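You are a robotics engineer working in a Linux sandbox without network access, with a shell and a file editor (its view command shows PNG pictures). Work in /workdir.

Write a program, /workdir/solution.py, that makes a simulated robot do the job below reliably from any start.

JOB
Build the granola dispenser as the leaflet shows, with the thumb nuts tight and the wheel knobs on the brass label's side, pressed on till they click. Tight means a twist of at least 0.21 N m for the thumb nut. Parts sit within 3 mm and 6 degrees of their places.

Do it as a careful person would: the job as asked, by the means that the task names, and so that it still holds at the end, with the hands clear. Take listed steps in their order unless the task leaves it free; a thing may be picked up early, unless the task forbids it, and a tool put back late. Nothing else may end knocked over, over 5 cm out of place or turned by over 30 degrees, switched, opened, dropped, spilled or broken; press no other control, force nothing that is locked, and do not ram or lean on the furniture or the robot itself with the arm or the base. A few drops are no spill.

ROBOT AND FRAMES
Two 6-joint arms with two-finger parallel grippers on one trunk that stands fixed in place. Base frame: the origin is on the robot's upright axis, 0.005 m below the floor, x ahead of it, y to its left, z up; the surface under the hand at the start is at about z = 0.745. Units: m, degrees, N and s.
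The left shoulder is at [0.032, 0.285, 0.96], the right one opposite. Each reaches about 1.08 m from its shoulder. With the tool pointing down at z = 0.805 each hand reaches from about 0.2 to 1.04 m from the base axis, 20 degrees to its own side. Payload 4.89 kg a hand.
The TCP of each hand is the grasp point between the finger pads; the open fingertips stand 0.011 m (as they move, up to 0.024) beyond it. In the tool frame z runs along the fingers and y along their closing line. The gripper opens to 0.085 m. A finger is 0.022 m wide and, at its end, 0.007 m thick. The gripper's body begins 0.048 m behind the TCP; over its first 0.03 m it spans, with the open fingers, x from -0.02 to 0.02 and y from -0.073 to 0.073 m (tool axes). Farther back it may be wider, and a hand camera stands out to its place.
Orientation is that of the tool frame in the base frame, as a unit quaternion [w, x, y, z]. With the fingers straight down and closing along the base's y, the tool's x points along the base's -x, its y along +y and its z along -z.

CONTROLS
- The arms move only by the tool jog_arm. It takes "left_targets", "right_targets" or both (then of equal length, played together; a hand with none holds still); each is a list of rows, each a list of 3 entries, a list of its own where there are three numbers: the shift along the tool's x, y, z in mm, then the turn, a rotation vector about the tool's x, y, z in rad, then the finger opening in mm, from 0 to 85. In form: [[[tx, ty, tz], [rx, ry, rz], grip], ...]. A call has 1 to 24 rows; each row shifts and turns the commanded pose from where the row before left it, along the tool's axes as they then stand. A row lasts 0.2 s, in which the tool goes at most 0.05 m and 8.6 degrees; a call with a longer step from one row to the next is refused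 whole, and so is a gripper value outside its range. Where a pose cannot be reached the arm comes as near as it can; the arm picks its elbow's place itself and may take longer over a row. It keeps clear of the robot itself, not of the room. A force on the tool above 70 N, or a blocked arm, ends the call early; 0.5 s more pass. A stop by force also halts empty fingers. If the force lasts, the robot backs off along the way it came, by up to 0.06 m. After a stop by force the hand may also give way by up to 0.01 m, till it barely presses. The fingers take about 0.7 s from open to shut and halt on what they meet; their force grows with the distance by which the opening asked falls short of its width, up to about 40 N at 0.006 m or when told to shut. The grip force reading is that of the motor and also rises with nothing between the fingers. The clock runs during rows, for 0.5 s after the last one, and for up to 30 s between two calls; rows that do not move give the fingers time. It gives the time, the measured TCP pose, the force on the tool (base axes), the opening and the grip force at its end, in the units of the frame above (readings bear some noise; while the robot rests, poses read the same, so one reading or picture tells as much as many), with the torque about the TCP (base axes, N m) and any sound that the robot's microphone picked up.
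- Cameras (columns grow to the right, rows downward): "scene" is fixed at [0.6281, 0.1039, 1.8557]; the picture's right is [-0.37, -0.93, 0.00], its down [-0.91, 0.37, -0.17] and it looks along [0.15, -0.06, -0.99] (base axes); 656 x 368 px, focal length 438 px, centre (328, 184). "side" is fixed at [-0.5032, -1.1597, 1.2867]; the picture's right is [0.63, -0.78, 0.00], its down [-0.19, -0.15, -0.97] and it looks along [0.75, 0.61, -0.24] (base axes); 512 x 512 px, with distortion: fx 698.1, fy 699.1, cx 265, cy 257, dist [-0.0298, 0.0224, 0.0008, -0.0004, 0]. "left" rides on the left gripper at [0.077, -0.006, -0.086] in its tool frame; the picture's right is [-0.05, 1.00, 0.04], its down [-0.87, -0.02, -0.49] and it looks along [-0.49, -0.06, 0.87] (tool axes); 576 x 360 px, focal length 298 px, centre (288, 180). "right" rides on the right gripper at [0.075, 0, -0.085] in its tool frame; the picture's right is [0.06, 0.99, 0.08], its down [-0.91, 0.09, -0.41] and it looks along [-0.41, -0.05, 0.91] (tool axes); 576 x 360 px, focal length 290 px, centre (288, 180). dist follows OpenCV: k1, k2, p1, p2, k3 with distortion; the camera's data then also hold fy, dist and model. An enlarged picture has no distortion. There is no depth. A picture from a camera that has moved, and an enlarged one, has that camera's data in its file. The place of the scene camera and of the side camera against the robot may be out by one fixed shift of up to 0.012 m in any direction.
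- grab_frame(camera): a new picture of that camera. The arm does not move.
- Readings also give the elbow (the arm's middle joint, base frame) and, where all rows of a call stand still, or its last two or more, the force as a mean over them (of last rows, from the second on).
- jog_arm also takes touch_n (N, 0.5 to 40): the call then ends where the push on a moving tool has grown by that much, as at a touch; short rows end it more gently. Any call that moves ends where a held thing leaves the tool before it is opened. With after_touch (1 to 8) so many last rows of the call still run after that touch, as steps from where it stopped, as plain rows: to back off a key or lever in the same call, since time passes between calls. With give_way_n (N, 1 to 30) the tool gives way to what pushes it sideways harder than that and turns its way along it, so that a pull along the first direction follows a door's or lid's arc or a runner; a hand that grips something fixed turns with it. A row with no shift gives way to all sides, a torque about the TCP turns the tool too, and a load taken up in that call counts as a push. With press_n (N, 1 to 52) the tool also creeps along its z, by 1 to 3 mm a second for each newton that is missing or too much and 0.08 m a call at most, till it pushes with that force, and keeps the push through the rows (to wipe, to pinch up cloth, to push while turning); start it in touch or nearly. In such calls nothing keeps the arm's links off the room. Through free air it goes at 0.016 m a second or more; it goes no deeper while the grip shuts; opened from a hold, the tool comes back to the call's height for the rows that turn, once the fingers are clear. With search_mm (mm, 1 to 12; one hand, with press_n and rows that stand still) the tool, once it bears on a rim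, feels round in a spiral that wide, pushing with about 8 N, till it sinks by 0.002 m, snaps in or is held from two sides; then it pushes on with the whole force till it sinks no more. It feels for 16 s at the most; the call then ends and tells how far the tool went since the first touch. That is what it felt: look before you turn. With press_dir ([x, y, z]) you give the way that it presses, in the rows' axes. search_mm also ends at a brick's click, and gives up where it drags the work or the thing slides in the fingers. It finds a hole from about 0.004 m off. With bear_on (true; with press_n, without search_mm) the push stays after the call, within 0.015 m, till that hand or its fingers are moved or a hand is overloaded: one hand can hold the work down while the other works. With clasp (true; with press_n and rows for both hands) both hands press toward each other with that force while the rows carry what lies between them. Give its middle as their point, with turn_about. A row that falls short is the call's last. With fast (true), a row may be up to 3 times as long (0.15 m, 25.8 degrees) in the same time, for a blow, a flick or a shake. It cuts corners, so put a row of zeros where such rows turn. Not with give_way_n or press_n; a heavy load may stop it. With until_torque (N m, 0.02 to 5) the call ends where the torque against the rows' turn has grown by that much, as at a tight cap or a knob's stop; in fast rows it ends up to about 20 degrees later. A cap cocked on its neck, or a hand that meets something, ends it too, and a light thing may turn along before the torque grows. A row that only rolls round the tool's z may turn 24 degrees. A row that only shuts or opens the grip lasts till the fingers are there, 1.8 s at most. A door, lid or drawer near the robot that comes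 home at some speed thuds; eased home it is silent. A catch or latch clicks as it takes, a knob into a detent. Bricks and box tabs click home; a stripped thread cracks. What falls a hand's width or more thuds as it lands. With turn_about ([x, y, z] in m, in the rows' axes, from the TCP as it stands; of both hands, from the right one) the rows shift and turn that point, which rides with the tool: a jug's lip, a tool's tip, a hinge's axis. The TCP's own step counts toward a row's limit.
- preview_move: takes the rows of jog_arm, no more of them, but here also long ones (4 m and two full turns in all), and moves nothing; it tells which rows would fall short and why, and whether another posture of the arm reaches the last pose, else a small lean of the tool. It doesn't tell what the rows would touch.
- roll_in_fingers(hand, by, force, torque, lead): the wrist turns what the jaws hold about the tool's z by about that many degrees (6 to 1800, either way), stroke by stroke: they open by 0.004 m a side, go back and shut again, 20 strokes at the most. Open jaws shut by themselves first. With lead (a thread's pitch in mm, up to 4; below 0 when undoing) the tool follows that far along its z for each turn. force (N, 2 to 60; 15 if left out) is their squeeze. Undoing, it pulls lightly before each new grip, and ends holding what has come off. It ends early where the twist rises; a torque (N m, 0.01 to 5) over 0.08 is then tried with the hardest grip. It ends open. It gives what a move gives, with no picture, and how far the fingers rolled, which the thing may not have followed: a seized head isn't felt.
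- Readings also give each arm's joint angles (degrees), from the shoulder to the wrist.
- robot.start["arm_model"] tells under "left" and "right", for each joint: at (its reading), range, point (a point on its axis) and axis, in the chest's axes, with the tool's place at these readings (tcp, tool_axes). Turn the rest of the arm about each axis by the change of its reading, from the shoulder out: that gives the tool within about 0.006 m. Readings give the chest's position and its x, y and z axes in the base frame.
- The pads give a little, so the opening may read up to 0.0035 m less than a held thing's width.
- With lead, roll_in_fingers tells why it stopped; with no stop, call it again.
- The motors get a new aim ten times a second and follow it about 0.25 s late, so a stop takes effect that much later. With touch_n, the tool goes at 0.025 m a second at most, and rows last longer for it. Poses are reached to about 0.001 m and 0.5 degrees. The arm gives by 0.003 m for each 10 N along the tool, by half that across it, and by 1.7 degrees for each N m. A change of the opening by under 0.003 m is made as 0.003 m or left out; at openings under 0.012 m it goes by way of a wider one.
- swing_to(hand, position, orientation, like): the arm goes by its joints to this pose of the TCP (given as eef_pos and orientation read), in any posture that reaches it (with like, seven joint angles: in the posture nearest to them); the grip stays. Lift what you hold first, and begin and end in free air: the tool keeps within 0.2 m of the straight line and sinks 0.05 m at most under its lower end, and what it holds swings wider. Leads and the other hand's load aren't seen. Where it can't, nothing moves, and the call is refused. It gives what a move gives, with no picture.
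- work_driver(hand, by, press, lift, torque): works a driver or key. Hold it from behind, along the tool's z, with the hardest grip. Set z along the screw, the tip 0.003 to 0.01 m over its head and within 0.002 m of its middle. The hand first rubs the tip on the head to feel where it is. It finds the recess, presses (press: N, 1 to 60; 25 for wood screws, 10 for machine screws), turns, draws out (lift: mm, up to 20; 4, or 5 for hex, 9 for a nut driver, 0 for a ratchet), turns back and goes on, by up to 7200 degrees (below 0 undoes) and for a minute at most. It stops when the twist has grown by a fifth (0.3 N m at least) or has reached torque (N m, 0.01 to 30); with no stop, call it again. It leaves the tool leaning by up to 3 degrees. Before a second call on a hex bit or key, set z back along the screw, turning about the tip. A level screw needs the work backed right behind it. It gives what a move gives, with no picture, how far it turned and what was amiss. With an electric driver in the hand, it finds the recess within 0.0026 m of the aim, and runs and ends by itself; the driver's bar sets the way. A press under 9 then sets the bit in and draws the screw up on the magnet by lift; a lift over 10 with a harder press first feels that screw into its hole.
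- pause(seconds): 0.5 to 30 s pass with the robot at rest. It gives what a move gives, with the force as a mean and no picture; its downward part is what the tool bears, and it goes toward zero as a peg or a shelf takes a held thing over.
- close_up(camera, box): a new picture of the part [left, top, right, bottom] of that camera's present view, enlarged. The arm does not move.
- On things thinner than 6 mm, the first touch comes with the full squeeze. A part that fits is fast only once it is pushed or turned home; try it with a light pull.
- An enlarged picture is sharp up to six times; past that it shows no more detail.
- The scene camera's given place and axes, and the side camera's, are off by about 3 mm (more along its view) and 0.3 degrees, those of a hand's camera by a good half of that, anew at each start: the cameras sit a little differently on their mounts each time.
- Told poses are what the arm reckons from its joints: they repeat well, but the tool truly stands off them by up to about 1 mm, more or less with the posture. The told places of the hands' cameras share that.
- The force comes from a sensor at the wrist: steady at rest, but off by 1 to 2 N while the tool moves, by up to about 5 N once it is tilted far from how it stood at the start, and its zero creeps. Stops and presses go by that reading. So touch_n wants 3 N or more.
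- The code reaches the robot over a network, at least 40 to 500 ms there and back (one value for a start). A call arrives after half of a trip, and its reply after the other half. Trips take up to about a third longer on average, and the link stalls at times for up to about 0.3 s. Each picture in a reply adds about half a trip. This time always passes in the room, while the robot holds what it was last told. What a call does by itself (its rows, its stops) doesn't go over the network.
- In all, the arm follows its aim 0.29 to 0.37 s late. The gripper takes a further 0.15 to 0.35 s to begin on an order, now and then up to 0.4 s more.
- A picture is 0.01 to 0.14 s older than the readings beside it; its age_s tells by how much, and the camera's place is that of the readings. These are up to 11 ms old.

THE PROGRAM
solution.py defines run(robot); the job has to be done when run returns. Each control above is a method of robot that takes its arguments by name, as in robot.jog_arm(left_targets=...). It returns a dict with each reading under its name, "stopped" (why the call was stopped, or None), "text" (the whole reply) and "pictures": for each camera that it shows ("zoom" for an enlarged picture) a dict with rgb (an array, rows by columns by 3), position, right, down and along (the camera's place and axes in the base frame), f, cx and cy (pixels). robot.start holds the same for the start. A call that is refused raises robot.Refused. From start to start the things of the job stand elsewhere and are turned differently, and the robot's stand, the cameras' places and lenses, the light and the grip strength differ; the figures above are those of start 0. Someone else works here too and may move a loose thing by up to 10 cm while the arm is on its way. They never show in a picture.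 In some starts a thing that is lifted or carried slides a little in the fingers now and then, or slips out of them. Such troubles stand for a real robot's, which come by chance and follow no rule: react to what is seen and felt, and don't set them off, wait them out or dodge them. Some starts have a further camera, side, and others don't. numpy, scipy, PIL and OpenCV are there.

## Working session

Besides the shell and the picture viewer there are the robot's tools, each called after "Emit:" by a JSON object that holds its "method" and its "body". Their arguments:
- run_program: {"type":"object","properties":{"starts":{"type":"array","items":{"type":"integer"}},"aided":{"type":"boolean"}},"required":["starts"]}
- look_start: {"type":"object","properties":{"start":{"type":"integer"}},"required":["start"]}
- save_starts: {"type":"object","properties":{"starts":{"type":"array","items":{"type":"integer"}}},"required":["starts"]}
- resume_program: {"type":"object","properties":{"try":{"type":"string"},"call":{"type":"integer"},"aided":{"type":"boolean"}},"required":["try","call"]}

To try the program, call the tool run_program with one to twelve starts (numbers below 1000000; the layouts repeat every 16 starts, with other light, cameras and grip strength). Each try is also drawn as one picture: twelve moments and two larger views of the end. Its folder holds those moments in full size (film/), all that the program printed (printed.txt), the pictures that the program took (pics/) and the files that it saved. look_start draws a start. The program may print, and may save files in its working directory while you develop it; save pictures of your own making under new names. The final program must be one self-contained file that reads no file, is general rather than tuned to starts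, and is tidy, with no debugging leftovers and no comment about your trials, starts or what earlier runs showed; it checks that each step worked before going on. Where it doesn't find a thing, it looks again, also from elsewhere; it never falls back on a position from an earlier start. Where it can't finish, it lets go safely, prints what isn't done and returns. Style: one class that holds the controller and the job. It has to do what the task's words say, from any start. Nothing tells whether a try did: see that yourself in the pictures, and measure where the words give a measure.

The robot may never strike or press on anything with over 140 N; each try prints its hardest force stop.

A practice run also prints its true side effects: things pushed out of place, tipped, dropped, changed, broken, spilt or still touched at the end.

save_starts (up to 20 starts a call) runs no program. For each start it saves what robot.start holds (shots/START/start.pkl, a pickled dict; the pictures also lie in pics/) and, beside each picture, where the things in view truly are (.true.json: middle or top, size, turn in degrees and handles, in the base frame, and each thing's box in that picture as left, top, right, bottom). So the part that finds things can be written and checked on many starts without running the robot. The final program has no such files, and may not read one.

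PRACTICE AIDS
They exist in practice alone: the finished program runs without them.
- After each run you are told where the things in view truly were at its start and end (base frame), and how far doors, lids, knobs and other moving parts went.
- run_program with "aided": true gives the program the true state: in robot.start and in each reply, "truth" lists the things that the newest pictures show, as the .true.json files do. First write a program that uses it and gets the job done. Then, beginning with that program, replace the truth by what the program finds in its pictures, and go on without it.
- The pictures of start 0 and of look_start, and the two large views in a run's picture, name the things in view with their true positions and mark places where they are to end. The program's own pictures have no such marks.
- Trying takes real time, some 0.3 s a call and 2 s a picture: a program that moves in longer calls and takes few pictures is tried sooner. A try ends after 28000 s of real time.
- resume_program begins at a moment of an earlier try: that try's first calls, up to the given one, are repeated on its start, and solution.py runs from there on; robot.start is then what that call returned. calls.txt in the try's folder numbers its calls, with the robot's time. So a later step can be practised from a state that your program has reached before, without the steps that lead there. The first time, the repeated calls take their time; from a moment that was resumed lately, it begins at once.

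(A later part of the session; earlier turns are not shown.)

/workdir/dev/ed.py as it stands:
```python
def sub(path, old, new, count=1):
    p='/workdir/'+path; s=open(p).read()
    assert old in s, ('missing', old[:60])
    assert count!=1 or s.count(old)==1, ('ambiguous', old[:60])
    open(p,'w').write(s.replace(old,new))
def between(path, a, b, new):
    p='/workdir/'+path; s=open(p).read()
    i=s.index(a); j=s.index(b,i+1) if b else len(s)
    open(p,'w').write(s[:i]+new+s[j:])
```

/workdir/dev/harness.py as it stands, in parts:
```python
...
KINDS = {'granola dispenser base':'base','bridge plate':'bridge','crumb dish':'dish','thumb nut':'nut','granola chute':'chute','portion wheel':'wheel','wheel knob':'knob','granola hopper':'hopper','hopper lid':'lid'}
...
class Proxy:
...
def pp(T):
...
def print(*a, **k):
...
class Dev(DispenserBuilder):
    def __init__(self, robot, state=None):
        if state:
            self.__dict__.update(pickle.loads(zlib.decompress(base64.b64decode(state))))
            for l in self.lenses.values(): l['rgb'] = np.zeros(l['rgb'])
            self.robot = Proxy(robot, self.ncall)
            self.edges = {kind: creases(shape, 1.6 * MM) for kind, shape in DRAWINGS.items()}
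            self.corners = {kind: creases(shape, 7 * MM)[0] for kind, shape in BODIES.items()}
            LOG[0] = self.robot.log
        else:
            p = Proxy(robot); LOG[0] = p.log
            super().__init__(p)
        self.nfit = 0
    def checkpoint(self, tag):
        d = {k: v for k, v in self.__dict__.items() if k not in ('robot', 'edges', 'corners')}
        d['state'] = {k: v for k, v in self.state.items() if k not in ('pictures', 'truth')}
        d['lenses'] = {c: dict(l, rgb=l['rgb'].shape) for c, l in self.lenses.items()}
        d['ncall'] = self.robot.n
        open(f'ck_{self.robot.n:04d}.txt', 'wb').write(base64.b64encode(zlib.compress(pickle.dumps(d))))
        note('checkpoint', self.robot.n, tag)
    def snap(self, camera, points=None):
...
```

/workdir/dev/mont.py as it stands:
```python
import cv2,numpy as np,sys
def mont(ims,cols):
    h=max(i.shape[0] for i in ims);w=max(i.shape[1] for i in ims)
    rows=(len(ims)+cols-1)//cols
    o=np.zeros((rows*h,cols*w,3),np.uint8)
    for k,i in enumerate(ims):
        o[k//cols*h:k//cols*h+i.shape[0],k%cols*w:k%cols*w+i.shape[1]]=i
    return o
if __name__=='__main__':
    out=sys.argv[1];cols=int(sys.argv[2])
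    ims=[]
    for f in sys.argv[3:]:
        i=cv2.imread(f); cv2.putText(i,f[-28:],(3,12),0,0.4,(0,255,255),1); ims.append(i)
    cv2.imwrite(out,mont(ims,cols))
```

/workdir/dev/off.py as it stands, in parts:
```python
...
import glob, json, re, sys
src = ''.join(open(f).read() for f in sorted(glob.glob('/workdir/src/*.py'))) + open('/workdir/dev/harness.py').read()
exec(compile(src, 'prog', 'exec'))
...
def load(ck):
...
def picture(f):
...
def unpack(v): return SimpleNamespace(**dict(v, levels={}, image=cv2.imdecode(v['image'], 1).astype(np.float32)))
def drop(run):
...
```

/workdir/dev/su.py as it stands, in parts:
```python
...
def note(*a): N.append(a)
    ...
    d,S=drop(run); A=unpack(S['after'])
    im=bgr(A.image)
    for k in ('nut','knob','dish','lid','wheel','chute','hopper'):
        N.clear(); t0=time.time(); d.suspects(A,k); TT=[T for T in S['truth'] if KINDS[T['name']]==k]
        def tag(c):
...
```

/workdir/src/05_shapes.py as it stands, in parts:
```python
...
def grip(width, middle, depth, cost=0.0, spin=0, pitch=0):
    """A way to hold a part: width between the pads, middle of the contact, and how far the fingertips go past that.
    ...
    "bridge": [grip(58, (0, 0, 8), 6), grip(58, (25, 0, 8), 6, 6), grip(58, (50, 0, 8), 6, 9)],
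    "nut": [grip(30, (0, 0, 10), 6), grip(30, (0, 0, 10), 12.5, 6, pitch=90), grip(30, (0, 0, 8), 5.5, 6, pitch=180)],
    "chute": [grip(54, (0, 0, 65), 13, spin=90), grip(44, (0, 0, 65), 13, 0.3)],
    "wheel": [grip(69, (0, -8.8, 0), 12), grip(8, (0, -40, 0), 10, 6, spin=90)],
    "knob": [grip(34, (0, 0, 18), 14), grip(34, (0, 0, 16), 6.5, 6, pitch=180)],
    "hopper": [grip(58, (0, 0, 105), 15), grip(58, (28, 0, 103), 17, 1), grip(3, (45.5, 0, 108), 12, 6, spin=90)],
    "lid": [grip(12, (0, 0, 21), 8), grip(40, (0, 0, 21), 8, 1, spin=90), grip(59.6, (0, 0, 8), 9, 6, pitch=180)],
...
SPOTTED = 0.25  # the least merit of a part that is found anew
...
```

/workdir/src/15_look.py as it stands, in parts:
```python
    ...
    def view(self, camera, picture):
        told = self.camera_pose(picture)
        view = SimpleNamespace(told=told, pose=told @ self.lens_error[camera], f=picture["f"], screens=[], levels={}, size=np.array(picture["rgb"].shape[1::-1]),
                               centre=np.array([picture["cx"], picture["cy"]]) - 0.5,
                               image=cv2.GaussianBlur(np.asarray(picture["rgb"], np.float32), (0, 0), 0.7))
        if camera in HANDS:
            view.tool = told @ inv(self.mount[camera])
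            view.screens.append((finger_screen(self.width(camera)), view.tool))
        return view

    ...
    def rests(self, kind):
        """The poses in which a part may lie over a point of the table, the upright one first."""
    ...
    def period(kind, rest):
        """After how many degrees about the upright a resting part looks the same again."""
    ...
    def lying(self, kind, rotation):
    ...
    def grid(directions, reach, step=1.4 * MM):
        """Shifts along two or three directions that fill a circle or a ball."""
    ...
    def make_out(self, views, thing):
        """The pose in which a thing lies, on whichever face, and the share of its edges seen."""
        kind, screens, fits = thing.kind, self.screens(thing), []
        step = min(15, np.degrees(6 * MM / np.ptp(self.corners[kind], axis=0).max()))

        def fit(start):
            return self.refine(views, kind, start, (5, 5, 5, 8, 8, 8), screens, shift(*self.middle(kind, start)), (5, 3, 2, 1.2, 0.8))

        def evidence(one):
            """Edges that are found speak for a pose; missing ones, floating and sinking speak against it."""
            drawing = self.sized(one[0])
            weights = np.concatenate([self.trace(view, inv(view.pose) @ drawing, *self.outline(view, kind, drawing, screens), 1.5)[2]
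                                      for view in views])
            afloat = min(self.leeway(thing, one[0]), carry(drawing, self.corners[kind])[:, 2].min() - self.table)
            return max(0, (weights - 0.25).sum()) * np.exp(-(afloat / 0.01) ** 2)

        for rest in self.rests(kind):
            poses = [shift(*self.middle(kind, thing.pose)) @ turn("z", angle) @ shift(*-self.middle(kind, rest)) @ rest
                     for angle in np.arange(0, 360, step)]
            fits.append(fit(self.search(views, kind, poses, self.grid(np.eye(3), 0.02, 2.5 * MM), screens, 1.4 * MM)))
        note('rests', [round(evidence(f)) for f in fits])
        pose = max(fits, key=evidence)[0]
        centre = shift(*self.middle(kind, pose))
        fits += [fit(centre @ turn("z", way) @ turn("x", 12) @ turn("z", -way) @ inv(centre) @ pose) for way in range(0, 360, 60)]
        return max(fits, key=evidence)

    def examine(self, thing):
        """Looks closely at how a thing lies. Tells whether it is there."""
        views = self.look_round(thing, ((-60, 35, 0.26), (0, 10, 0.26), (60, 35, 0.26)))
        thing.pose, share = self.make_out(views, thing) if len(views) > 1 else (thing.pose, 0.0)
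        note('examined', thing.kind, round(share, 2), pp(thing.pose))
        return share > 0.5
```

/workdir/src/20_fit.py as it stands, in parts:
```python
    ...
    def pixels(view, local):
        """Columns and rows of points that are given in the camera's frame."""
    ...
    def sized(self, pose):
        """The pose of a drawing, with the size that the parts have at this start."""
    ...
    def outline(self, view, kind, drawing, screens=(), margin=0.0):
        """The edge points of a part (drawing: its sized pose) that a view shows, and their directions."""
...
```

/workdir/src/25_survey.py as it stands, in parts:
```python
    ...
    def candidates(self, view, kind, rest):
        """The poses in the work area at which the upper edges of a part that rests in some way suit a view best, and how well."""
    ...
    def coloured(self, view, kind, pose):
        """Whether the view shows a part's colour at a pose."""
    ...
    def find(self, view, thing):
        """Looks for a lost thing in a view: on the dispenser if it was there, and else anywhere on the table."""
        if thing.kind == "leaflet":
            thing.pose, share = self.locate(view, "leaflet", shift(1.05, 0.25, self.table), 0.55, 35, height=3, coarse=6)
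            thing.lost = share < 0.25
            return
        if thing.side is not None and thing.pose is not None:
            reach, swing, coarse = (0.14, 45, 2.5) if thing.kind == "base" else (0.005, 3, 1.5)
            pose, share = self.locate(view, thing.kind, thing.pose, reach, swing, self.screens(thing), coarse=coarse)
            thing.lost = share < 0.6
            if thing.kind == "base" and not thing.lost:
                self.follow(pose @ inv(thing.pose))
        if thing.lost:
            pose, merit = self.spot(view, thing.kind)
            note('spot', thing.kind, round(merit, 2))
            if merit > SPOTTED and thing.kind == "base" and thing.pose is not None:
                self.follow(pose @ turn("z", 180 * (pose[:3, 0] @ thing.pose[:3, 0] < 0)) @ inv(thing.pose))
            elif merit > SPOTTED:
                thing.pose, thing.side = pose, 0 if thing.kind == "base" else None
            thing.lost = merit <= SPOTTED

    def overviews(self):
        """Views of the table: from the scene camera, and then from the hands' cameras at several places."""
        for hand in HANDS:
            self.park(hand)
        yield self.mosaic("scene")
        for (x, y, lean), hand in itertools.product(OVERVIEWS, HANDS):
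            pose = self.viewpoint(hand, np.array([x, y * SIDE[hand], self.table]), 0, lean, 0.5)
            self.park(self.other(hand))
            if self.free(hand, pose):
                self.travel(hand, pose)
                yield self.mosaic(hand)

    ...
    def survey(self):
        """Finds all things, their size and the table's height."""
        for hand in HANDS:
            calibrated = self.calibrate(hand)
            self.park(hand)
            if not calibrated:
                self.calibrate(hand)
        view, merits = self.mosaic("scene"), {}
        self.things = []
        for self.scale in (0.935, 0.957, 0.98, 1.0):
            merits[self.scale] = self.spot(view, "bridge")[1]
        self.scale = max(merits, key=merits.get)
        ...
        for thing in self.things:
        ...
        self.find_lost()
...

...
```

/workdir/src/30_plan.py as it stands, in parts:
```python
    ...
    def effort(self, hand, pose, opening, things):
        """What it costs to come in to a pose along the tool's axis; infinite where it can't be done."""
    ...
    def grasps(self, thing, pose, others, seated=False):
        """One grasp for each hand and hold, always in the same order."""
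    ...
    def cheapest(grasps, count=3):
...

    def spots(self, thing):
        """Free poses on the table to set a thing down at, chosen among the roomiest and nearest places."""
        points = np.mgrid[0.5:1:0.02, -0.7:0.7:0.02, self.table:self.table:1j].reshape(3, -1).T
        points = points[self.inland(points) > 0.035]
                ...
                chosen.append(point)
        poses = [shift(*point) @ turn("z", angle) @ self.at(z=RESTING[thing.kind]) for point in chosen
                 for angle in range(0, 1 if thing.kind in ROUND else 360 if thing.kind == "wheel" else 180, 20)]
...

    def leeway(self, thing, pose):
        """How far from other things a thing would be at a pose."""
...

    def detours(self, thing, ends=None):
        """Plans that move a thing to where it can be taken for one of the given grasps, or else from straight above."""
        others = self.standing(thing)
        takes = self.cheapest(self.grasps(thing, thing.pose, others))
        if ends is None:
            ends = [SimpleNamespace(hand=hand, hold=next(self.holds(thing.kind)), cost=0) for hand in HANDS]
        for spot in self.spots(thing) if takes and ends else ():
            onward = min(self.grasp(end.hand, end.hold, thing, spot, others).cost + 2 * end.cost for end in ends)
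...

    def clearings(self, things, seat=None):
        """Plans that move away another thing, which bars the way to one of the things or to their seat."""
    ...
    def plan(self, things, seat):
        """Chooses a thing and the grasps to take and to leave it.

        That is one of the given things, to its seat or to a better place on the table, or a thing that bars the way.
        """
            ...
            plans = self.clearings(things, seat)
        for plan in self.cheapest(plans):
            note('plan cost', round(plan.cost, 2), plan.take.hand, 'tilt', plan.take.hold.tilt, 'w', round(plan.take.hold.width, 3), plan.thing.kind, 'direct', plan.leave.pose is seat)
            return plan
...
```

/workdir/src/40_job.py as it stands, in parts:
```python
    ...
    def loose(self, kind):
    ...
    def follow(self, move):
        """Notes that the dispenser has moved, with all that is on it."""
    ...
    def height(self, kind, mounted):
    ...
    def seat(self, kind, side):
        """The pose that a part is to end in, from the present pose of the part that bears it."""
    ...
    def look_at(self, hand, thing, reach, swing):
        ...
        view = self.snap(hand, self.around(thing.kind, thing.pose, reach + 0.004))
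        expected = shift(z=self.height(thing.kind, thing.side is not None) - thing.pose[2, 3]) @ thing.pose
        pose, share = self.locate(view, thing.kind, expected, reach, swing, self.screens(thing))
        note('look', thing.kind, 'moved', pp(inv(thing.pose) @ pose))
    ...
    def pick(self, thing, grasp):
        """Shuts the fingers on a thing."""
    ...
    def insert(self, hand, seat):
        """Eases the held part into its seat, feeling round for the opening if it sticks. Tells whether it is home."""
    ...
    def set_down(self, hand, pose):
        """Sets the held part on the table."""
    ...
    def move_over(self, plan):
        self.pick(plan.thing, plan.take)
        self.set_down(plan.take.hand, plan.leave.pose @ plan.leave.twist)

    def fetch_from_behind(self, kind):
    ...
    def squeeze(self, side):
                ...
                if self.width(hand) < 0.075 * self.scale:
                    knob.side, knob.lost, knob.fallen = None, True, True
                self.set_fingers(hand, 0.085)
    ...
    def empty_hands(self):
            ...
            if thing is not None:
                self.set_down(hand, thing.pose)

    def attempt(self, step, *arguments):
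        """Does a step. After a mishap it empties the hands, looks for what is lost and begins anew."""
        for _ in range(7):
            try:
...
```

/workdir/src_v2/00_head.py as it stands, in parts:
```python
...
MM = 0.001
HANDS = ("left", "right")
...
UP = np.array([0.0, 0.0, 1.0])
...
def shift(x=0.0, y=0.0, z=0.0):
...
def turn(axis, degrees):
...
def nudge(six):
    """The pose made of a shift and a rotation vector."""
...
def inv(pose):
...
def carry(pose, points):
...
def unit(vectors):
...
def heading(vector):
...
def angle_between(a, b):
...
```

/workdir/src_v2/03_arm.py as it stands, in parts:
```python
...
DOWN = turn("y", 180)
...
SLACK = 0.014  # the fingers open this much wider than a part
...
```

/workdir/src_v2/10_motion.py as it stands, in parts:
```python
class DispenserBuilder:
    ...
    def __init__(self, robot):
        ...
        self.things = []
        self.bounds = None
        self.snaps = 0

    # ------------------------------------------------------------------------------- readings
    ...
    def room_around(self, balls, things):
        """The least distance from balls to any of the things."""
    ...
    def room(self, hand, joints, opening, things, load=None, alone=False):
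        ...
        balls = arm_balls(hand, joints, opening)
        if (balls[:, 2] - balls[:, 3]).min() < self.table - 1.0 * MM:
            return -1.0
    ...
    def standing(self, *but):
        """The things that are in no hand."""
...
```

View /tmp/su.png

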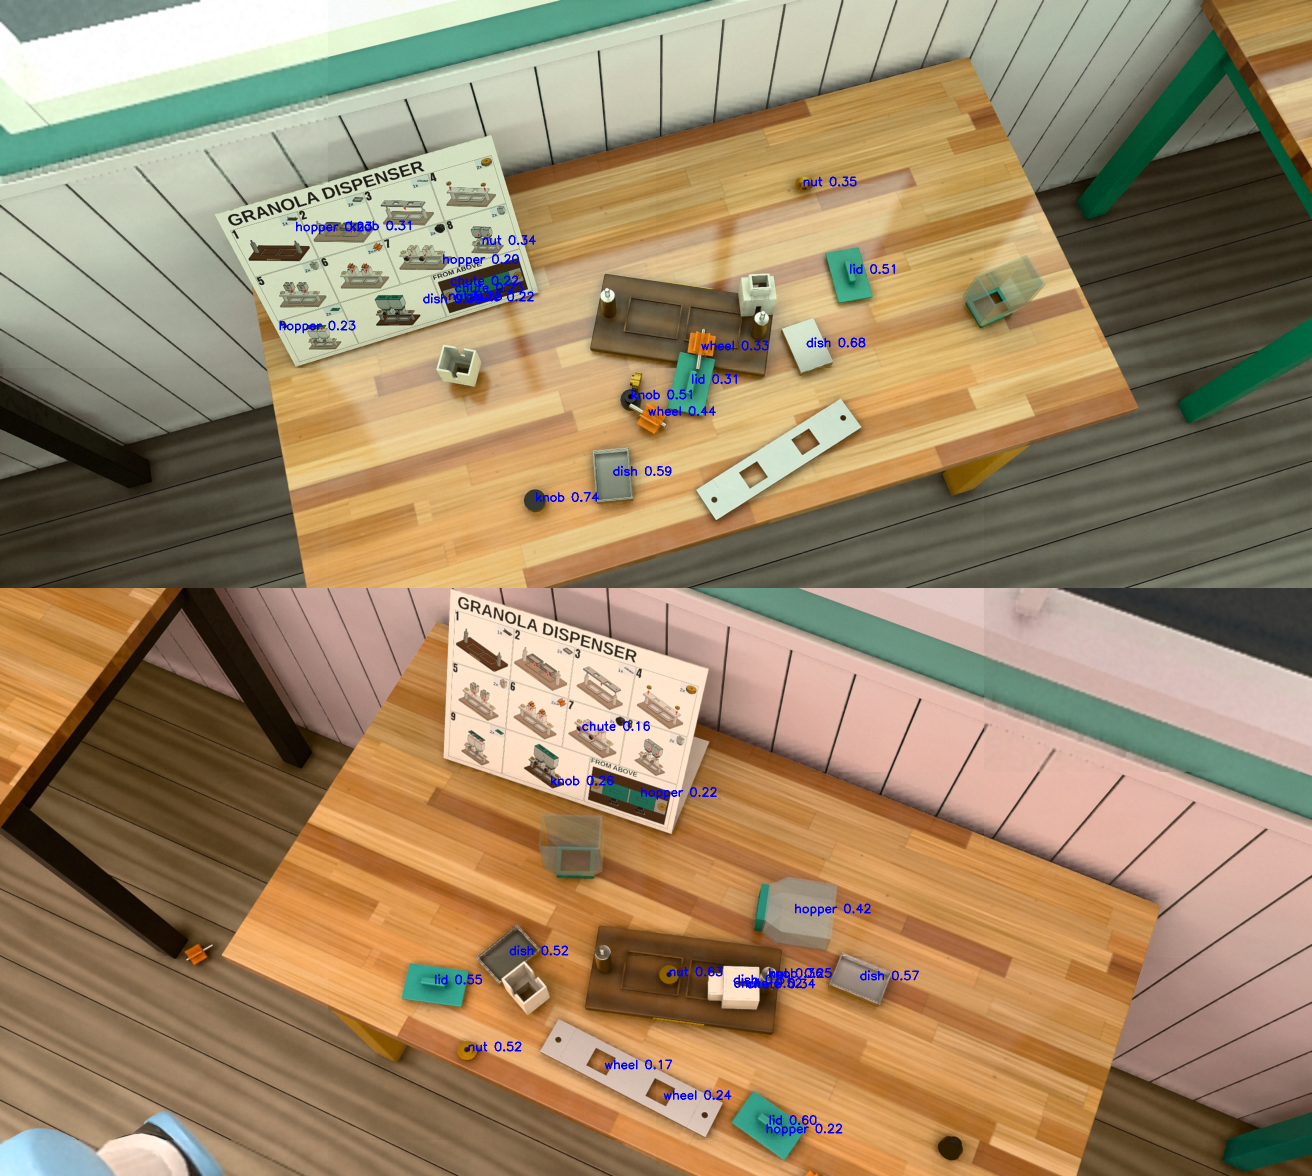

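```bash
cd /workdir && python3 - <<'E'
import sys; sys.path.insert(0,'dev')
from ed import *
between('src/25_survey.py','    def suspects(self','    def find(self, view','''    def unexplained(self, view):
        """A view with the known things blanked out; of the flat ones, which something may lie on, only the edges."""
        known = np.zeros(view.image.shape[:2], np.uint8)
        for thing in self.standing():
            to_camera = inv(view.pose) @ self.sized(thing.pose)
            if thing.kind in ("base", "bridge", "dish"):
                points = self.outline(view, thing.kind, self.sized(thing.pose))[0]
                known[tuple(self.pixels(view, carry(to_camera, points)).astype(int).T[::-1])] = 1
            else:
                where = self.pixels(view, carry(to_camera, self.corners[thing.kind]))
                cv2.fillConvexPoly(known, cv2.convexHull(where.astype(np.int32)), 1)
        near = cv2.distanceTransform(1 - known, cv2.DIST_L2, 3) < 0.003 * view.f / (view.pose[2, 3] - self.table)
        return SimpleNamespace(**vars(view) | dict(image=np.where(near[..., None], np.float32("nan"), view.image), levels={}))

    def suspects(self, view, kind):
        """The few likeliest poses in a view for a part that may have fallen over or onto something."""
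        rest_of_view, found, chosen = self.unexplained(view), [], []
        for score, pose in (one for rest in self.rests(kind) for one in self.candidates(rest_of_view, kind, rest)):
            found.append((score * (1 if self.coloured(view, kind, pose) else 0.4), pose))
        for merit, pose in sorted(found, key=lambda one: -one[0]):
            middle = self.middle(kind, pose)
            if merit > SPOTTED / 2 and len(chosen) < 3 and all(np.linalg.norm(middle - other) > 0.035 for other in chosen):
                chosen.append(middle)
                lifts = np.outer(np.arange(0, 0.15, 0.003), unit(view.pose[:3, 3] - middle))
                balls = np.c_[middle + lifts, np.full(len(lifts), 0.7 * (middle[2] - self.table))]
                lift = next((lift for lift, ball in zip(lifts, balls) if self.room_around(ball[None], self.standing()) > 0), lifts[0])
                note('suspect', round(merit, 2), middle + lift)
                yield shift(*lift) @ pose

''')
E
sed -i 's/d.suspects(A,k);/list(d.suspects(A,k));/' dev/su.py
python3 dev/su.py runs/026_start{2,0,1} > /tmp/ex2.txt 2>&1 & python3 dev/su.py runs/026_start4 runs/026_start5 > /tmp/ex4.txt 2>&1; wait; cat /tmp/ex[24].txt
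```

```text
2 nut [90, 90] 0.53(t90 [ 2 -1 -4]) 0.36(t90 [ 5  4 -3]) 0.28 t 2
2 knob [0, 180] 0.77(t0 [1 0 0]) 0.59(t180 [1 0 0]) 0.34 t 3
2 dish [0, 180] 0.70(t180 [0 0 0]) 0.64(t0 [2 1 0]) 0.39 t 1
2 lid [0, 12] 0.65(t0 [-1  1  1]) 0.42(t12 [ 3 -3 -8]) 0.18 t 2
2 wheel [100, 90] 0.52(t90 [0 1 0]) 0.36(t100 [ 2  0 -5]) 0.35 t 2
2 chute [0, 174] 0.35(t174 [  6 -11 -19]) 0.35 0.35 t 4
2 hopper [90, 0] 0.41 0.41 0.38 t 5
0 nut [] 0.62 0.58 0.28 t 4
0 knob [] 0.71 0.28 0.23 t 3
0 dish [] 0.66 0.60 0.41 t 1
0 lid [] 0.66 0.43 0.20 t 2
0 wheel [] 0.55 0.15 0.14 t 2
0 chute [] 0.33 0.16 0.16 t 3
0 hopper [] 0.47 0.36 0.34 t 5
1 nut [] 0.60 0.34 0.22 t 2
1 knob [] 0.68 0.32 0.31 t 3
1 dish [] 0.63 0.61 0.45 t 1
1 lid [] 0.65 0.34 0.19 t 2
1 wheel [] 0.15 0.15 0.15 t 2
1 chute [] 0.43 0.40 0.16 t 3
1 hopper [] 0.42 0.40 0.21 t 5
4 nut [39, 0] 0.67(t0 [-1 -1  1]) 0.28 0.28 t 2
4 knob [180, 180] 0.69(t180 [-1  6  1]) 0.46(t180 [-2 -2  4]) 0.34 t 3
4 dish [10, 0] 0.60(t0 [0 1 0]) 0.55(t10 [ 1  1 -4]) 0.42 t 1
4 lid [0, 0] 0.68(t0 [0 2 1]) 0.68(t0 [-1  0  1]) 0.17 t 2
4 wheel [90, 90] 0.50(t90 [1 1 1]) 0.35 0.15 t 2
4 chute [52, 0] 0.18 0.17 0.17 t 3
4 hopper [0, 90] 0.48 0.45 0.45 t 5
5 nut [180, 0] 0.68(t180 [-1 -1  0]) 0.61(t0 [0 2 4]) 0.42 t 5
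5 knob [0, 60] 0.75(t0 [-2 -1  0]) 0.32 0.28 t 3
5 dish [0, 0] 0.61(t0 [ 0 -2  0]) 0.40(t0 [ 0 -2  0]) 0.19 t 1
5 lid [0, 0] 0.68(t0 [-1 -1  0]) 0.67(t0 [0 0 0]) 0.15 t 2
5 wheel [90, 90] 0.55(t90 [ 0  0 -1]) 0.33 0.31 t 2
5 chute [0, 90] 0.33(t90 [ 2 -1 -5]) 0.16 0.15 t 4
5 hopper [0, 90] 0.53(t90 [ 0 -1 -1]) 0.49 0.43 t 5
```

```bash
cd /workdir && sed -i 's/im=bgr(A.image)/im=bgr(np.nan_to_num(d.unexplained(A).image,nan=128))/' dev/su.py && python3 dev/su.py runs/026_start4 runs/026_start5 >/dev/null; python3 -c "
import cv2,numpy as np
a=[cv2.resize(cv2.imread(f'/tmp/su{i}.png'),None,fx=.45,fy=.45,interpolation=cv2.INTER_AREA) for i in '45']
cv2.imwrite('/tmp/su.png',np.vstack([x[:int(x.shape[0]*.85)] for x in a]))"
```

```text
(no output)
```

View /tmp/su.png

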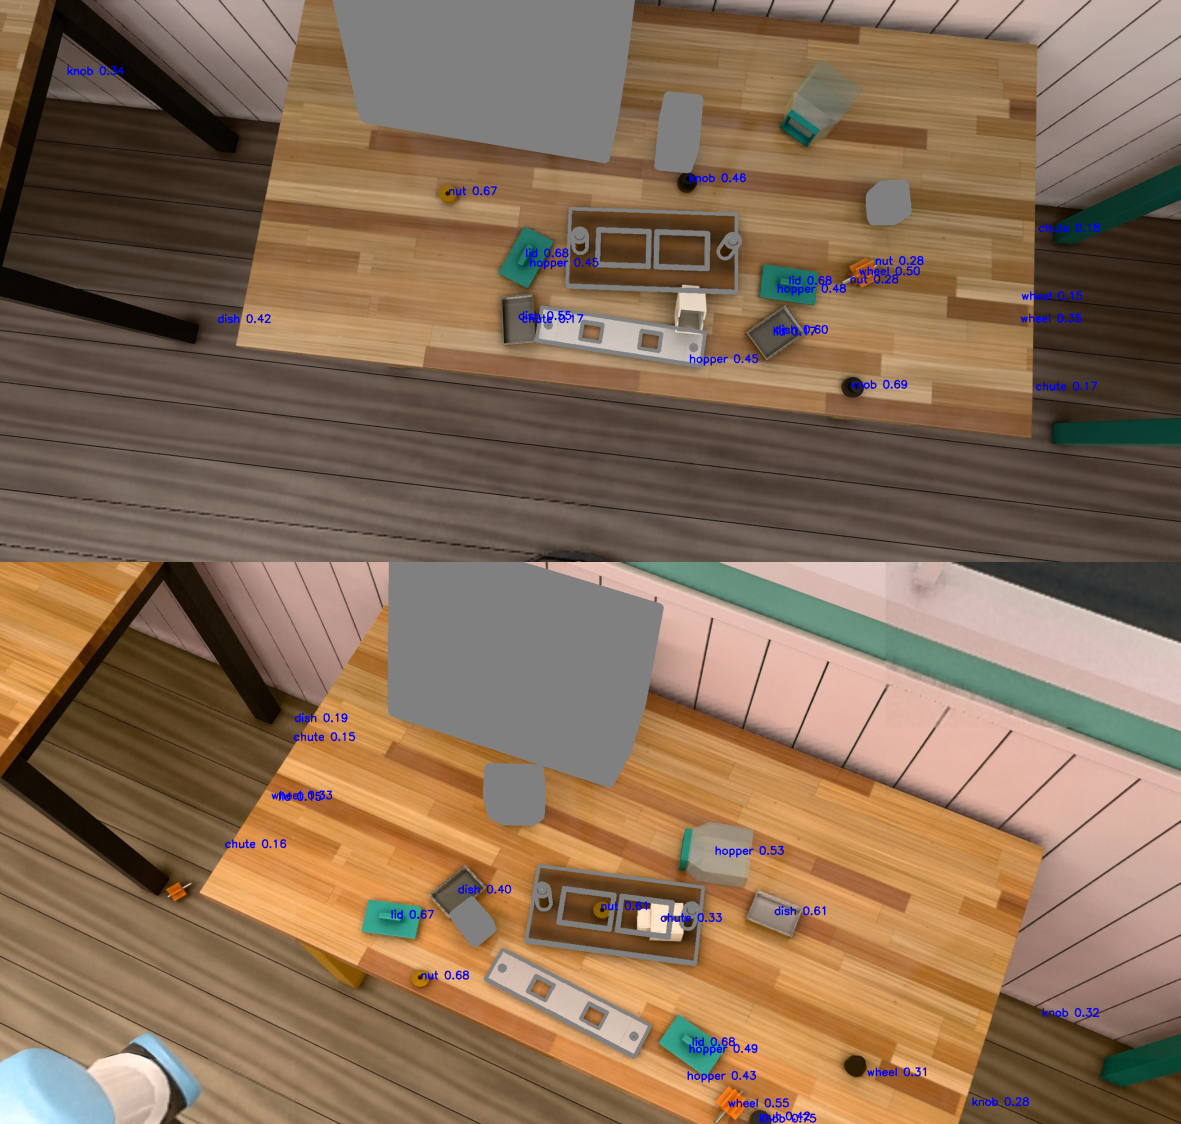

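```bash
cd /workdir && python3 - <<'E'
exec(open('/workdir/dev/off.py').read())
ims=[]
for r in '0245':
    d,S=drop('runs/026_start'+r); A=unpack(S['after']); B=unpack(S['before'])
    ch=cv2.blur((np.abs(A.image-B.image)/(A.image+B.image+40)).max(2),(15,15))
    builtins.print(r,np.percentile(ch,[50,80,90]),[ (KINDS[T['name']],round(float(cv2.dilate(ch,np.ones((21,21)))[tuple(np.clip(d.pixels(A,carry(inv(A.pose),np.array(T['centre']))).astype(int),0,A.size-1)[::-1])]),2)) for T in S['truth'] if KINDS[T['name']] in('nut','dish','hopper','wheel')])
    ims.append(cv2.resize(np.clip(ch*1500,0,255).astype(np.uint8),None,fx=.2,fy=.2,interpolation=cv2.INTER_AREA))
cv2.imwrite('/tmp/su.png',np.vstack([np.hstack(ims[:2]),np.hstack(ims[2:])]))
E
```

```text
0 [0.   0.01 0.02] []
2 [0.01 0.01 0.02] [('dish', 0.2), ('wheel', 0.48), ('hopper', 0.01), ('dish', 0.3), ('wheel', 0.67), ('hopper', 0.02), ('nut', 0.65), ('nut', 0.55)]
4 [0.01 0.01 0.02] [('dish', 0.26), ('wheel', 0.01), ('hopper', 0.02), ('dish', 0.15), ('wheel', 0.34), ('hopper', 0.14), ('nut', 0.27), ('nut', 0.65)]
5 [0.01 0.01 0.03] [('dish', 0.32), ('wheel', 0.6), ('hopper', 0.01), ('dish', 0.21), ('wheel', 0.57), ('hopper', 0.25), ('nut', 0.55), ('nut', 0.4)]
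```

View /tmp/su.png

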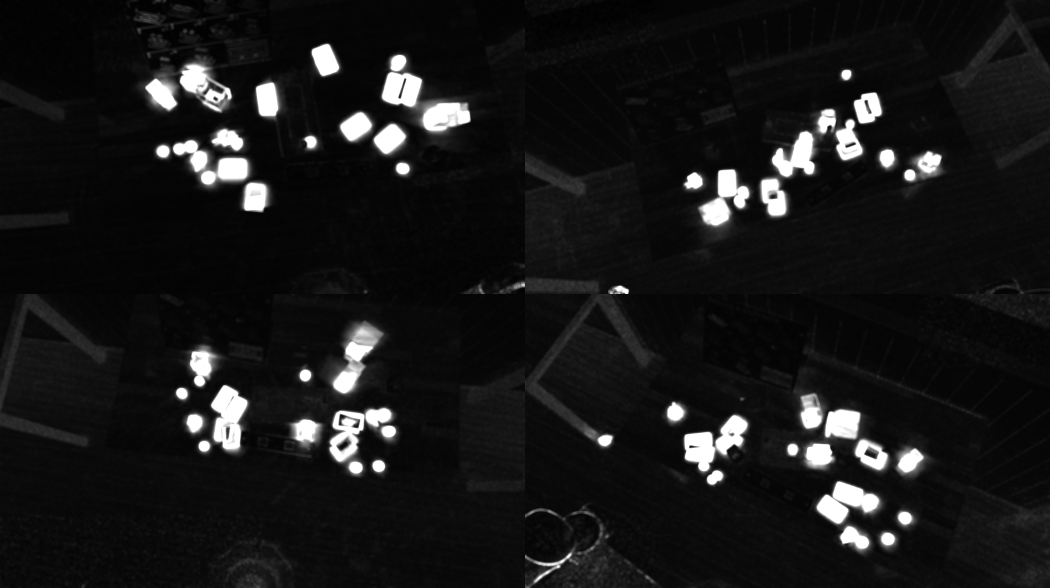

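```bash
cd /workdir && python3 - <<'E'
import sys; sys.path.insert(0,'dev')
from ed import *
sub('src/10_motion.py','        self.bounds = None\n','        self.bounds = None\n        self.backdrop = None\n')
sub('src/15_look.py','''view = SimpleNamespace(told=told, pose=told @ self.lens_error[camera], f=picture["f"], screens=[], levels={}, size=np.array(picture["rgb"].shape[1::-1]),
                               centre''','''view = SimpleNamespace(camera=camera, told=told, pose=told @ self.lens_error[camera], screens=[], levels={},
                               f=picture["f"], size=np.array(picture["rgb"].shape[1::-1]),
                               centre''')
sub('src/15_look.py','for angle in np.arange(0, 360, step)]','for angle in np.arange(0, self.period(kind, rest), step)]')
sub('src/15_look.py','self.grid(np.eye(3), 0.02, 2.5 * MM)','self.grid(np.eye(3), 0.023, 2.5 * MM)')
sub('src/15_look.py','''        return share > 0.5
''','''        return share > 0.5 and any(self.coloured(view, thing.kind, thing.pose) for view in views)
''')
sub('src/25_survey.py','''        """A view with the known things blanked out; of the flat ones, which something may lie on, only the edges."""''','''        """A view without what is unchanged since the survey, and without the known things (of flat ones, their edges)."""''')
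between('src/25_survey.py','        near = cv2.distanceTransform','    def suspects','''        blank = cv2.distanceTransform(1 - known, cv2.DIST_L2, 3) < 0.003 * view.f / (view.pose[2, 3] - self.table)
        if view.camera == "scene":
            change = (np.abs(view.image - self.backdrop) / (view.image + self.backdrop + 40)).max(2)
            blank |= cv2.dilate(cv2.blur(change, (15, 15)), np.ones((41, 41))) < 0.06
        return SimpleNamespace(**vars(view) | dict(image=np.where(blank[..., None], np.float32("nan"), view.image), levels={}))

''')
between('src/25_survey.py','''        if thing.lost:
            pose, merit = self.spot''','    def overviews','''        if not thing.lost:
            return
        pose, merit = self.spot(view, thing.kind)
        note('spot', thing.kind, round(merit, 2))
        if thing.pose is not None and thing.kind != "base":
            for pose in itertools.chain([pose] * int(merit > SPOTTED), self.suspects(view, thing.kind)):
                suspect = SimpleNamespace(kind=thing.kind, pose=pose)
                if self.examine(suspect):
                    thing.pose, thing.side, thing.lost = suspect.pose, None, False
                    return
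        elif merit > SPOTTED:
            if thing.pose is None:
                thing.pose, thing.side = pose, 0 if thing.kind == "base" else None
            else:
                self.follow(pose @ turn("z", 180 * (pose[:3, 0] @ thing.pose[:3, 0] < 0)) @ inv(thing.pose))
            thing.lost = False

''')
sub('src/25_survey.py','''        self.things = []
        for self.scale''','''        self.things, self.backdrop = [], view.image
        for self.scale''')
# planning
sub('src/30_plan.py','''    def spots(self, thing):
        """Free poses on the table to set a thing down at, chosen among the roomiest and nearest places."""
''','''    def spots(self, thing, rest, period):
        """Free poses on the table to set a thing down at, turned within a period, at the roomiest and nearest places."""
''')
between('src/30_plan.py','        poses = [shift(*point) @ turn("z", angle) @ self.at','    def leeway','''        poses = [shift(*point) @ turn("z", angle) @ rest for point in chosen for angle in range(0, period, 20)]
        return [pose for pose in poses if self.leeway(thing, pose) > 0.012]

''')
sub('src/30_plan.py','''        others = self.standing(thing)
        takes = self.cheapest(self.grasps(thing, thing.pose, others))
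''','''        others, rest = self.standing(thing), next(self.rests(thing.kind))
        takes = self.cheapest(self.grasps(thing, thing.pose, others))
''')
sub('src/30_plan.py','for spot in self.spots(thing) if takes and ends else ():','for spot in self.spots(thing, rest, self.period(thing.kind, rest)) if takes and ends else ():')
sub('src/30_plan.py','''    def clearings(self''','''    def rightings(self, thing):
        """Plans that turn a toppled thing about the closing line: upright, or else far enough to tip onto its next face."""
        others, before = self.standing(thing), angle_between(thing.pose[:3, 2], UP)
        for take, lean in itertools.product(self.cheapest(self.grasps(thing, thing.pose, others), None), (0, -70, 70, -90, 90)):
            rest = shift(z=0.004) @ self.lying(thing.kind, nudge([0, 0, 0, *np.radians(lean) * take.hold.pose[:3, 1]]))
            if abs(lean) < before - 30 and angle_between((rest @ take.hold.pose)[:3, 2], -UP) < 61:
                for spot in self.spots(thing, rest, 360)[:60]:
                    cost = self.effort(take.hand, spot @ take.hold.pose, take.hold.width + SLACK, others) + abs(lean) / 10
                    yield SimpleNamespace(thing=thing, take=take, leave=SimpleNamespace(pose=spot, twist=np.eye(4)), cost=take.cost + cost)

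    def clearings(self''')
between('src/30_plan.py','''        That is one of the given things, to its seat''','''        for plan in self.cheapest(plans):
            note''','''        That is one of the given things, to its seat or to a better pose on the table, or a thing that bars the way.
        """
        toppled = [thing for thing in things if angle_between(thing.pose[:3, 2], UP) > 32]
        if toppled:
            things, plans = toppled, [plan for thing in toppled for plan in self.rightings(thing)]
        else:
            ends = list(self.grasps(things[0], seat, self.standing(), seated=True))
            plans = [SimpleNamespace(thing=thing, take=take, leave=leave, cost=take.cost + 2 * leave.cost) for thing in things
                     for take, leave in zip(self.grasps(thing, thing.pose, self.standing(thing)), ends)]
            if min(plan.cost for plan in plans) > 7:
                plans += [plan for thing in things for plan in self.detours(thing, self.cheapest(ends))]
        if not self.cheapest(plans):
            plans = self.clearings(things, seat)
''')
sub('src/10_motion.py','< self.table - 1.0 * MM','< self.table + 0.5 * MM')
sub('src/40_job.py','''        expected = shift(z=self.height(thing.kind, thing.side is not None) - thing.pose[2, 3]) @ thing.pose
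''','''        below = self.height(thing.kind, thing.side is not None) - thing.pose[2, 3]
        expected = shift(z=below * (abs(below) < 3 * MM and thing.pose[2, 2] > 0.999)) @ thing.pose
''')
sub('src/40_job.py','''        self.pick(plan.thing, plan.take)
        self.set_down(plan.take.hand, plan.leave.pose @ plan.leave.twist)
''','''        turned_over = angle_between(plan.thing.pose[:3, 2], UP) > 32
        self.pick(plan.thing, plan.take)
        self.set_down(plan.take.hand, plan.leave.pose @ plan.leave.twist)
        plan.thing.lost = turned_over
''')
sub('src/40_job.py','knob.side, knob.lost, knob.fallen = None, True, True','knob.side, knob.lost = None, True')
sub('src/40_job.py','''                self.set_down(hand, thing.pose)
''','''                self.set_down(hand, thing.pose)
                thing.lost = True
''')
sub('src/40_job.py','for _ in range(7):','for _ in range(10):')
# harness
sub('dev/harness.py',"        d['ncall'] = self.robot.n\n","        d['ncall'] = self.robot.n\n        if self.backdrop is not None: d['backdrop'] = cv2.imencode('.jpg', self.backdrop.round().astype(np.uint8), [1, 90])[1]\n")
sub('dev/harness.py',"            self.robot = Proxy(robot, self.ncall)\n","            self.robot = Proxy(robot, self.ncall)\n            if getattr(self, 'backdrop', None) is not None: self.backdrop = cv2.imdecode(self.backdrop, 1).astype(np.float32)\n")
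E
sed -i "s/A=unpack(S\['after'\])/A=unpack(S['after']); A.camera='scene'; d.backdrop=unpack(S['before']).image/" dev/su.py
python3 dev/su.py runs/026_start{2,4,5} > /tmp/ex2.txt 2>&1 &
python3 - <<'E'
exec(open('/workdir/dev/off.py').read())
def note(*a): builtins.print('  ',*a)
d=load(sorted(glob.glob('runs/024_start48/ck*'))[-1]); t0=time.time()
p=d.plan(d.loose('bridge'),d.seat('bridge',0)); builtins.print(p.take.hold.middle,pp(p.leave.pose),time.time()-t0)
d=load(sorted(glob.glob('runs/024_start58/ck*'))[4])
rng=np.random.default_rng(1)
for k in ('nut','knob','chute','hopper','lid'):
    for rest in list(d.rests(k))[1:]:
        for t in d.loose(k):
            P=t.pose; t.pose=shift(*P[:3,3])@turn('z',rng.uniform(0,360))@rest; t0=time.time()
            pl=d.cheapest(d.rightings(t),1)
            builtins.print(k,round(angle_between(rest[:3,2],UP)),P[:2,3],[(round(p.cost,1),p.take.hand,p.take.hold.tilt,p.take.hold.cost,round(angle_between(p.leave.pose[:3,2],UP))) for p in pl],round(time.time()-t0))
            t.pose=P
E
wait; cat /tmp/ex2.txt; grep -A3 "width 0.05" runs/024_start58/log.txt | grep targets | cut -c1-150 | head -4
```

```text
   plan cost 16.21 right tilt -10 w 0.055 bridge direct False
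[0.05 0.   0.01] [800.0 -280.0 745.1 | 0.00 0.00 0.00] 1.204530954360962
nut 36 [0.72 0.47] [(np.float64(0.5), 'left', -20, 0.0, 0)] 4
nut 36 [ 0.74 -0.35] [(np.float64(1.0), 'right', 20, 0.0, 0)] 4
nut 90 [0.72 0.47] [] 0
nut 90 [ 0.74 -0.35] [(np.float64(3.0), 'right', 52, 0.0, 0)] 1
nut 180 [0.72 0.47] [(np.float64(14.0), 'left', -45, 6, 90)] 2
nut 180 [ 0.74 -0.35] [(np.float64(14.0), 'left', -45, 6, 90)] 4
knob 60 [0.77 0.32] [(np.float64(1.0), 'left', 30, 0.0, 0)] 3
knob 60 [ 0.81 -0.39] [(np.float64(1.5), 'right', -30, 0.0, 0)] 3
knob 90 [0.77 0.32] [] 0
knob 90 [ 0.81 -0.39] [(np.float64(2.6), 'right', -45, 0.0, 0)] 1
knob 180 [0.77 0.32] [(np.float64(14.1), 'left', -45, 6, 90)] 3
knob 180 [ 0.81 -0.39] [(np.float64(14.6), 'right', 45, 6, 90)] 2
chute 90 [ 1.08 -0.31] [] 0
chute 90 [0.95 0.2 ] [] 0
chute 90 [ 1.08 -0.31] [] 0
chute 90 [0.95 0.2 ] [] 0
hopper 90 [ 1.07 -0.14] [] 0
hopper 90 [0.85 0.37] [] 0
hopper 90 [ 1.07 -0.14] [] 0
hopper 90 [0.85 0.37] [(np.float64(2.2), 'left', -45, 0.0, 0)] 7
lid 180 [0.98 0.  ] [] 0
lid 180 [0.64 0.36] [(np.float64(13.2), 'left', 60, 6, 70)] 4
2 nut [90, 90] 0.53(t90 [ 2 -1 -4]) 0.36(t90 [ 5  4 -3]) 0.28 t 2
2 knob [0, 180] 0.77(t0 [1 0 0]) 0.59(t180 [1 0 0]) 0.34 t 3
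2 dish [0, 180] 0.70(t180 [0 0 0]) 0.64(t0 [2 1 0]) 0.17 t 1
2 lid [0, 12] 0.65(t0 [-1  1  1]) 0.42(t12 [ 3 -3 -8]) 0.18 t 2
2 wheel [100, 90] 0.52(t90 [0 1 0]) 0.36(t100 [ 2  0 -5]) 0.17 t 2
2 chute [0, 174] 0.35(t174 [  6 -11 -19]) 0.35 0.34 t 4
2 hopper [90, 0] 0.41 0.36 0.35 t 5
4 nut [39, 0] 0.67(t0 [-1 -1  1]) 0.28 0.28 t 2
4 knob [180, 180] 0.69(t180 [-1  6  1]) 0.46(t180 [-2 -2  4]) 0.27 t 3
4 dish [10, 0] 0.60(t0 [0 1 0]) 0.55(t10 [ 1  1 -4]) 0.32 t 1
4 lid [0, 0] 0.68(t0 [0 2 1]) 0.68(t0 [-1  0  1]) 0.17 t 2
4 wheel [90, 90] 0.50(t90 [1 1 1]) 0.14 0.13 t 3
4 chute [52, 0] 0.32 0.17 0.15 t 4
4 hopper [0, 90] 0.48 0.45 0.38(t90 [1 0 0]) t 5
5 nut [180, 0] 0.68(t180 [-1 -1  0]) 0.61(t0 [0 2 4]) 0.42 t 2
5 knob [0, 60] 0.75(t0 [-2 -1  0]) 0.32 0.27(t60 [-7  2 -3]) t 3
5 dish [0, 0] 0.61(t0 [ 0 -2  0]) 0.40(t0 [ 0 -2  0]) 0.35 t 2
5 lid [0, 0] 0.68(t0 [-1 -1  0]) 0.67(t0 [0 0 0]) 0.14 t 2
5 wheel [90, 90] 0.55(t90 [ 0  0 -1]) 0.31 0.29 t 2
5 chute [0, 90] 0.35(t90 [ -7 -28  -3]) 0.30 0.14 t 4
5 hopper [0, 90] 0.53(t90 [ 0 -1 -1]) 0.49 0.20 t 5
51 jog_arm {'left_targets': 9} 101.7 l [0.7558, 0.0874, 0.843] F[0.0, 0.7, 0.0] M[-0.08, 0.01, 0.0] w0.0548 g44.8 
69 jog_arm {'left_targets': 15} 130.1 l [0.6998, 0.0041, 0.805] F[0.5, -0.3, 0.1] M[0.05, 0.07, 0.0] w0.0548 g45.5 
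84 jog_arm {'left_targets': 10} 154.2 l [0.7578, 0.1246, 0.8842] F[-0.7, -0.2, -2.2] M[0.04, -0.1, 0.0] w0.0548 g45.3 
191 jog_arm {'right_targets': 20} 651.2 r [0.8093, -0.0195, 0.9203] F[1.5, -3.3, 0.7] M[0.34, 0.26, 0.33] w0.0512 g45.7 
```

```bash
cd /workdir && python3 - <<'E'
import sys; sys.path.insert(0,'dev')
from ed import *
between('src/30_plan.py','    def rightings(self','    def clearings','''    def rightings(self, thing):
        """Plans that turn a toppled thing about the closing line: upright, or else onto its side, where it can be stood up."""
        others = self.standing(thing)

        def onward(spot):
            slant = shift(*self.middle(thing.kind, spot)) @ turn("z", heading(spot[:3, 2])) @ turn("y", 45) @ DOWN @ shift(z=-0.02)
            return min(10, *(self.effort(hand, slant @ turn("z", flip), 0.05, others) for hand in HANDS for flip in (0, 180)))

        for take, lean in itertools.product(self.cheapest(self.grasps(thing, thing.pose, others), 20), (0, -70, 70, -90, 90)):
            rest = shift(z=0.004) @ self.lying(thing.kind, nudge([0, 0, 0, *np.radians(lean) * take.hold.pose[:3, 1]]))
            for spot in self.spots(thing, rest, 360)[:54] if angle_between((rest @ take.hold.pose)[:3, 2], -UP) < 61 else ():
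                cost = take.cost + self.effort(take.hand, spot @ take.hold.pose, take.hold.width + SLACK, others)
                if cost < np.inf:
                    yield SimpleNamespace(thing=thing, take=take, leave=SimpleNamespace(pose=spot, twist=np.eye(4)),
                                          cost=cost + (abs(lean) / 7 + onward(spot) if lean else 0))

''')
sub('src/05_shapes.py','''    "nut": [grip(30, (0, 0, 10), 6), grip(30, (0, 0, 10), 12.5, 6, pitch=90), grip(30, (0, 0, 8), 5.5, 6, pitch=180)],
    "chute": [grip(54, (0, 0, 65), 13, spin=90), grip(44, (0, 0, 65), 13, 0.3)],''','''    "nut": [grip(30, (0, 0, 10), 6), grip(30, (0, 0, 8), 5.5, 6, pitch=180)]
    + [grip(30, (0, 0, 10), 12.5, 6, pitch=pitch) for pitch in (-90, 90)],
    "chute": [grip(54, (0, 0, 65), 13, spin=90), grip(44, (0, 0, 65), 13, 0.3),
              grip(54, (0, 0, 45), 12, 6, spin=90, pitch=90), grip(44, (0, 0, 45), 12, 6, pitch=90)],''')
sub('src/05_shapes.py','''grip(34, (0, 0, 16), 6.5, 6, pitch=180)],''','''grip(34, (0, 0, 16), 6.5, 6, pitch=180)]
    + [grip(34, (0, 0, 18), 12.5, 6, pitch=pitch) for pitch in (-90, 90)],''')
E
cat > dev/ri.py <<'E'
exec(open('/workdir/dev/off.py').read())
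cv2.setNumThreads(1)
def note(*a): pass
k=sys.argv[1]; rng=np.random.default_rng(1)
for run in sys.argv[2:]:
  d=load(sorted(glob.glob(f'runs/024_start{run}/ck*'))[{'knob':12,'dish':1}.get(k,5)])
  for rest in list(d.rests(k))[-2:]:
    if rest[2,2]>.9: continue
    for t in d.loose(k):
        P=t.pose; t.pose=shift(*P[:3,3])@turn('z',rng.uniform(0,360))@rest; t0=time.time(); s=[]
        for i in range(4):
            pl=d.cheapest(d.rightings(t),1)
            if not pl: s.append('NONE'); break
            p=pl[0]; a=round(angle_between(p.leave.pose[:3,2],UP)); s.append(f"{p.take.hand[0]}{p.take.hold.tilt}/{p.take.hold.cost:.0f}>{a}:{p.cost:.1f}")
            t.pose=shift(z=-.004)@p.leave.pose
            if a==0 or (a==70 and k in('dish','lid')): break
        builtins.print(run,k,round(angle_between(rest[:3,2],UP)),P[:2,3],' '.join(s),'t',round(time.time()-t0),flush=True)
        t.pose=P
E
python3 dev/ri.py nut 49 51 55 57 > /tmp/a.txt 2>&1 & python3 dev/ri.py knob 59 60 61 > /tmp/b.txt 2>&1; python3 dev/ri.py dish 59 60 >> /tmp/b.txt 2>&1; wait; cat /tmp/a.txt /tmp/b.txt
```

```text
49 nut 90 [0.94 0.44] l52/0>0:3.0 t 18
49 nut 90 [ 0.8  -0.29] r52/0>0:2.5 t 15
49 nut 180 [0.94 0.44] l-45/6>90:19.5 r45/0>0:2.2 t 20
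49 nut 180 [ 0.8  -0.29] r-45/6>90:19.2 r-45/0>0:2.3 t 21
51 nut 90 [0.82 0.02] r0/6>70:14.5 r-38/0>0:1.4 t 31
51 nut 90 [ 0.93 -0.76] NONE t 0
51 nut 180 [0.82 0.02] r-45/6>90:19.0 r45/0>0:2.3 t 22
51 nut 180 [ 0.93 -0.76] r-45/6>90:19.0 r45/0>0:2.3 t 20
55 nut 90 [0.8  0.38] l-10/6>70:14.4 l38/0>0:1.2 t 25
55 nut 180 [0.8  0.38] l-38/6>90:19.0 l52/0>0:2.3 t 22
57 nut 90 [0.77 0.43] l45/0>0:2.2 t 9
57 nut 90 [ 0.83 -0.23] r-10/6>70:14.8 l30/0>0:1.4 t 25
57 nut 180 [0.77 0.43] l45/6>90:19.3 r-45/0>0:2.6 t 15
57 nut 180 [ 0.83 -0.23] r-45/6>90:19.7 l45/0>0:2.3 t 17
59 knob 90 [ 0.7  -0.27] l45/0>0:2.2 t 20
59 knob 180 [ 0.7  -0.27] l-45/6>90:19.0 l45/0>0:2.2 t 23
60 knob 90 [0.76 0.36] l52/0>0:3.9 t 17
60 knob 180 [0.76 0.36] l-45/6>90:19.4 r45/0>0:2.2 t 25
61 knob 90 [ 0.79 -0.35] r10/6>70:14.9 r-38/0>0:1.8 t 29
61 knob 180 [ 0.79 -0.35] r-45/6>90:19.5 l45/0>0:2.3 t 20
59 dish 180 [ 0.8  -0.13] l52/6>70:17.6 t 2
59 dish 180 [0.66 0.53] l52/6>70:17.6 t 2
60 dish 180 [0.69 0.14] r-45/6>90:19.3 r-45/0>0:2.3 t 21
60 dish 180 [ 0.8  -0.01] r-38/6>90:19.4 r-38/0>0:2.3 t 16
```

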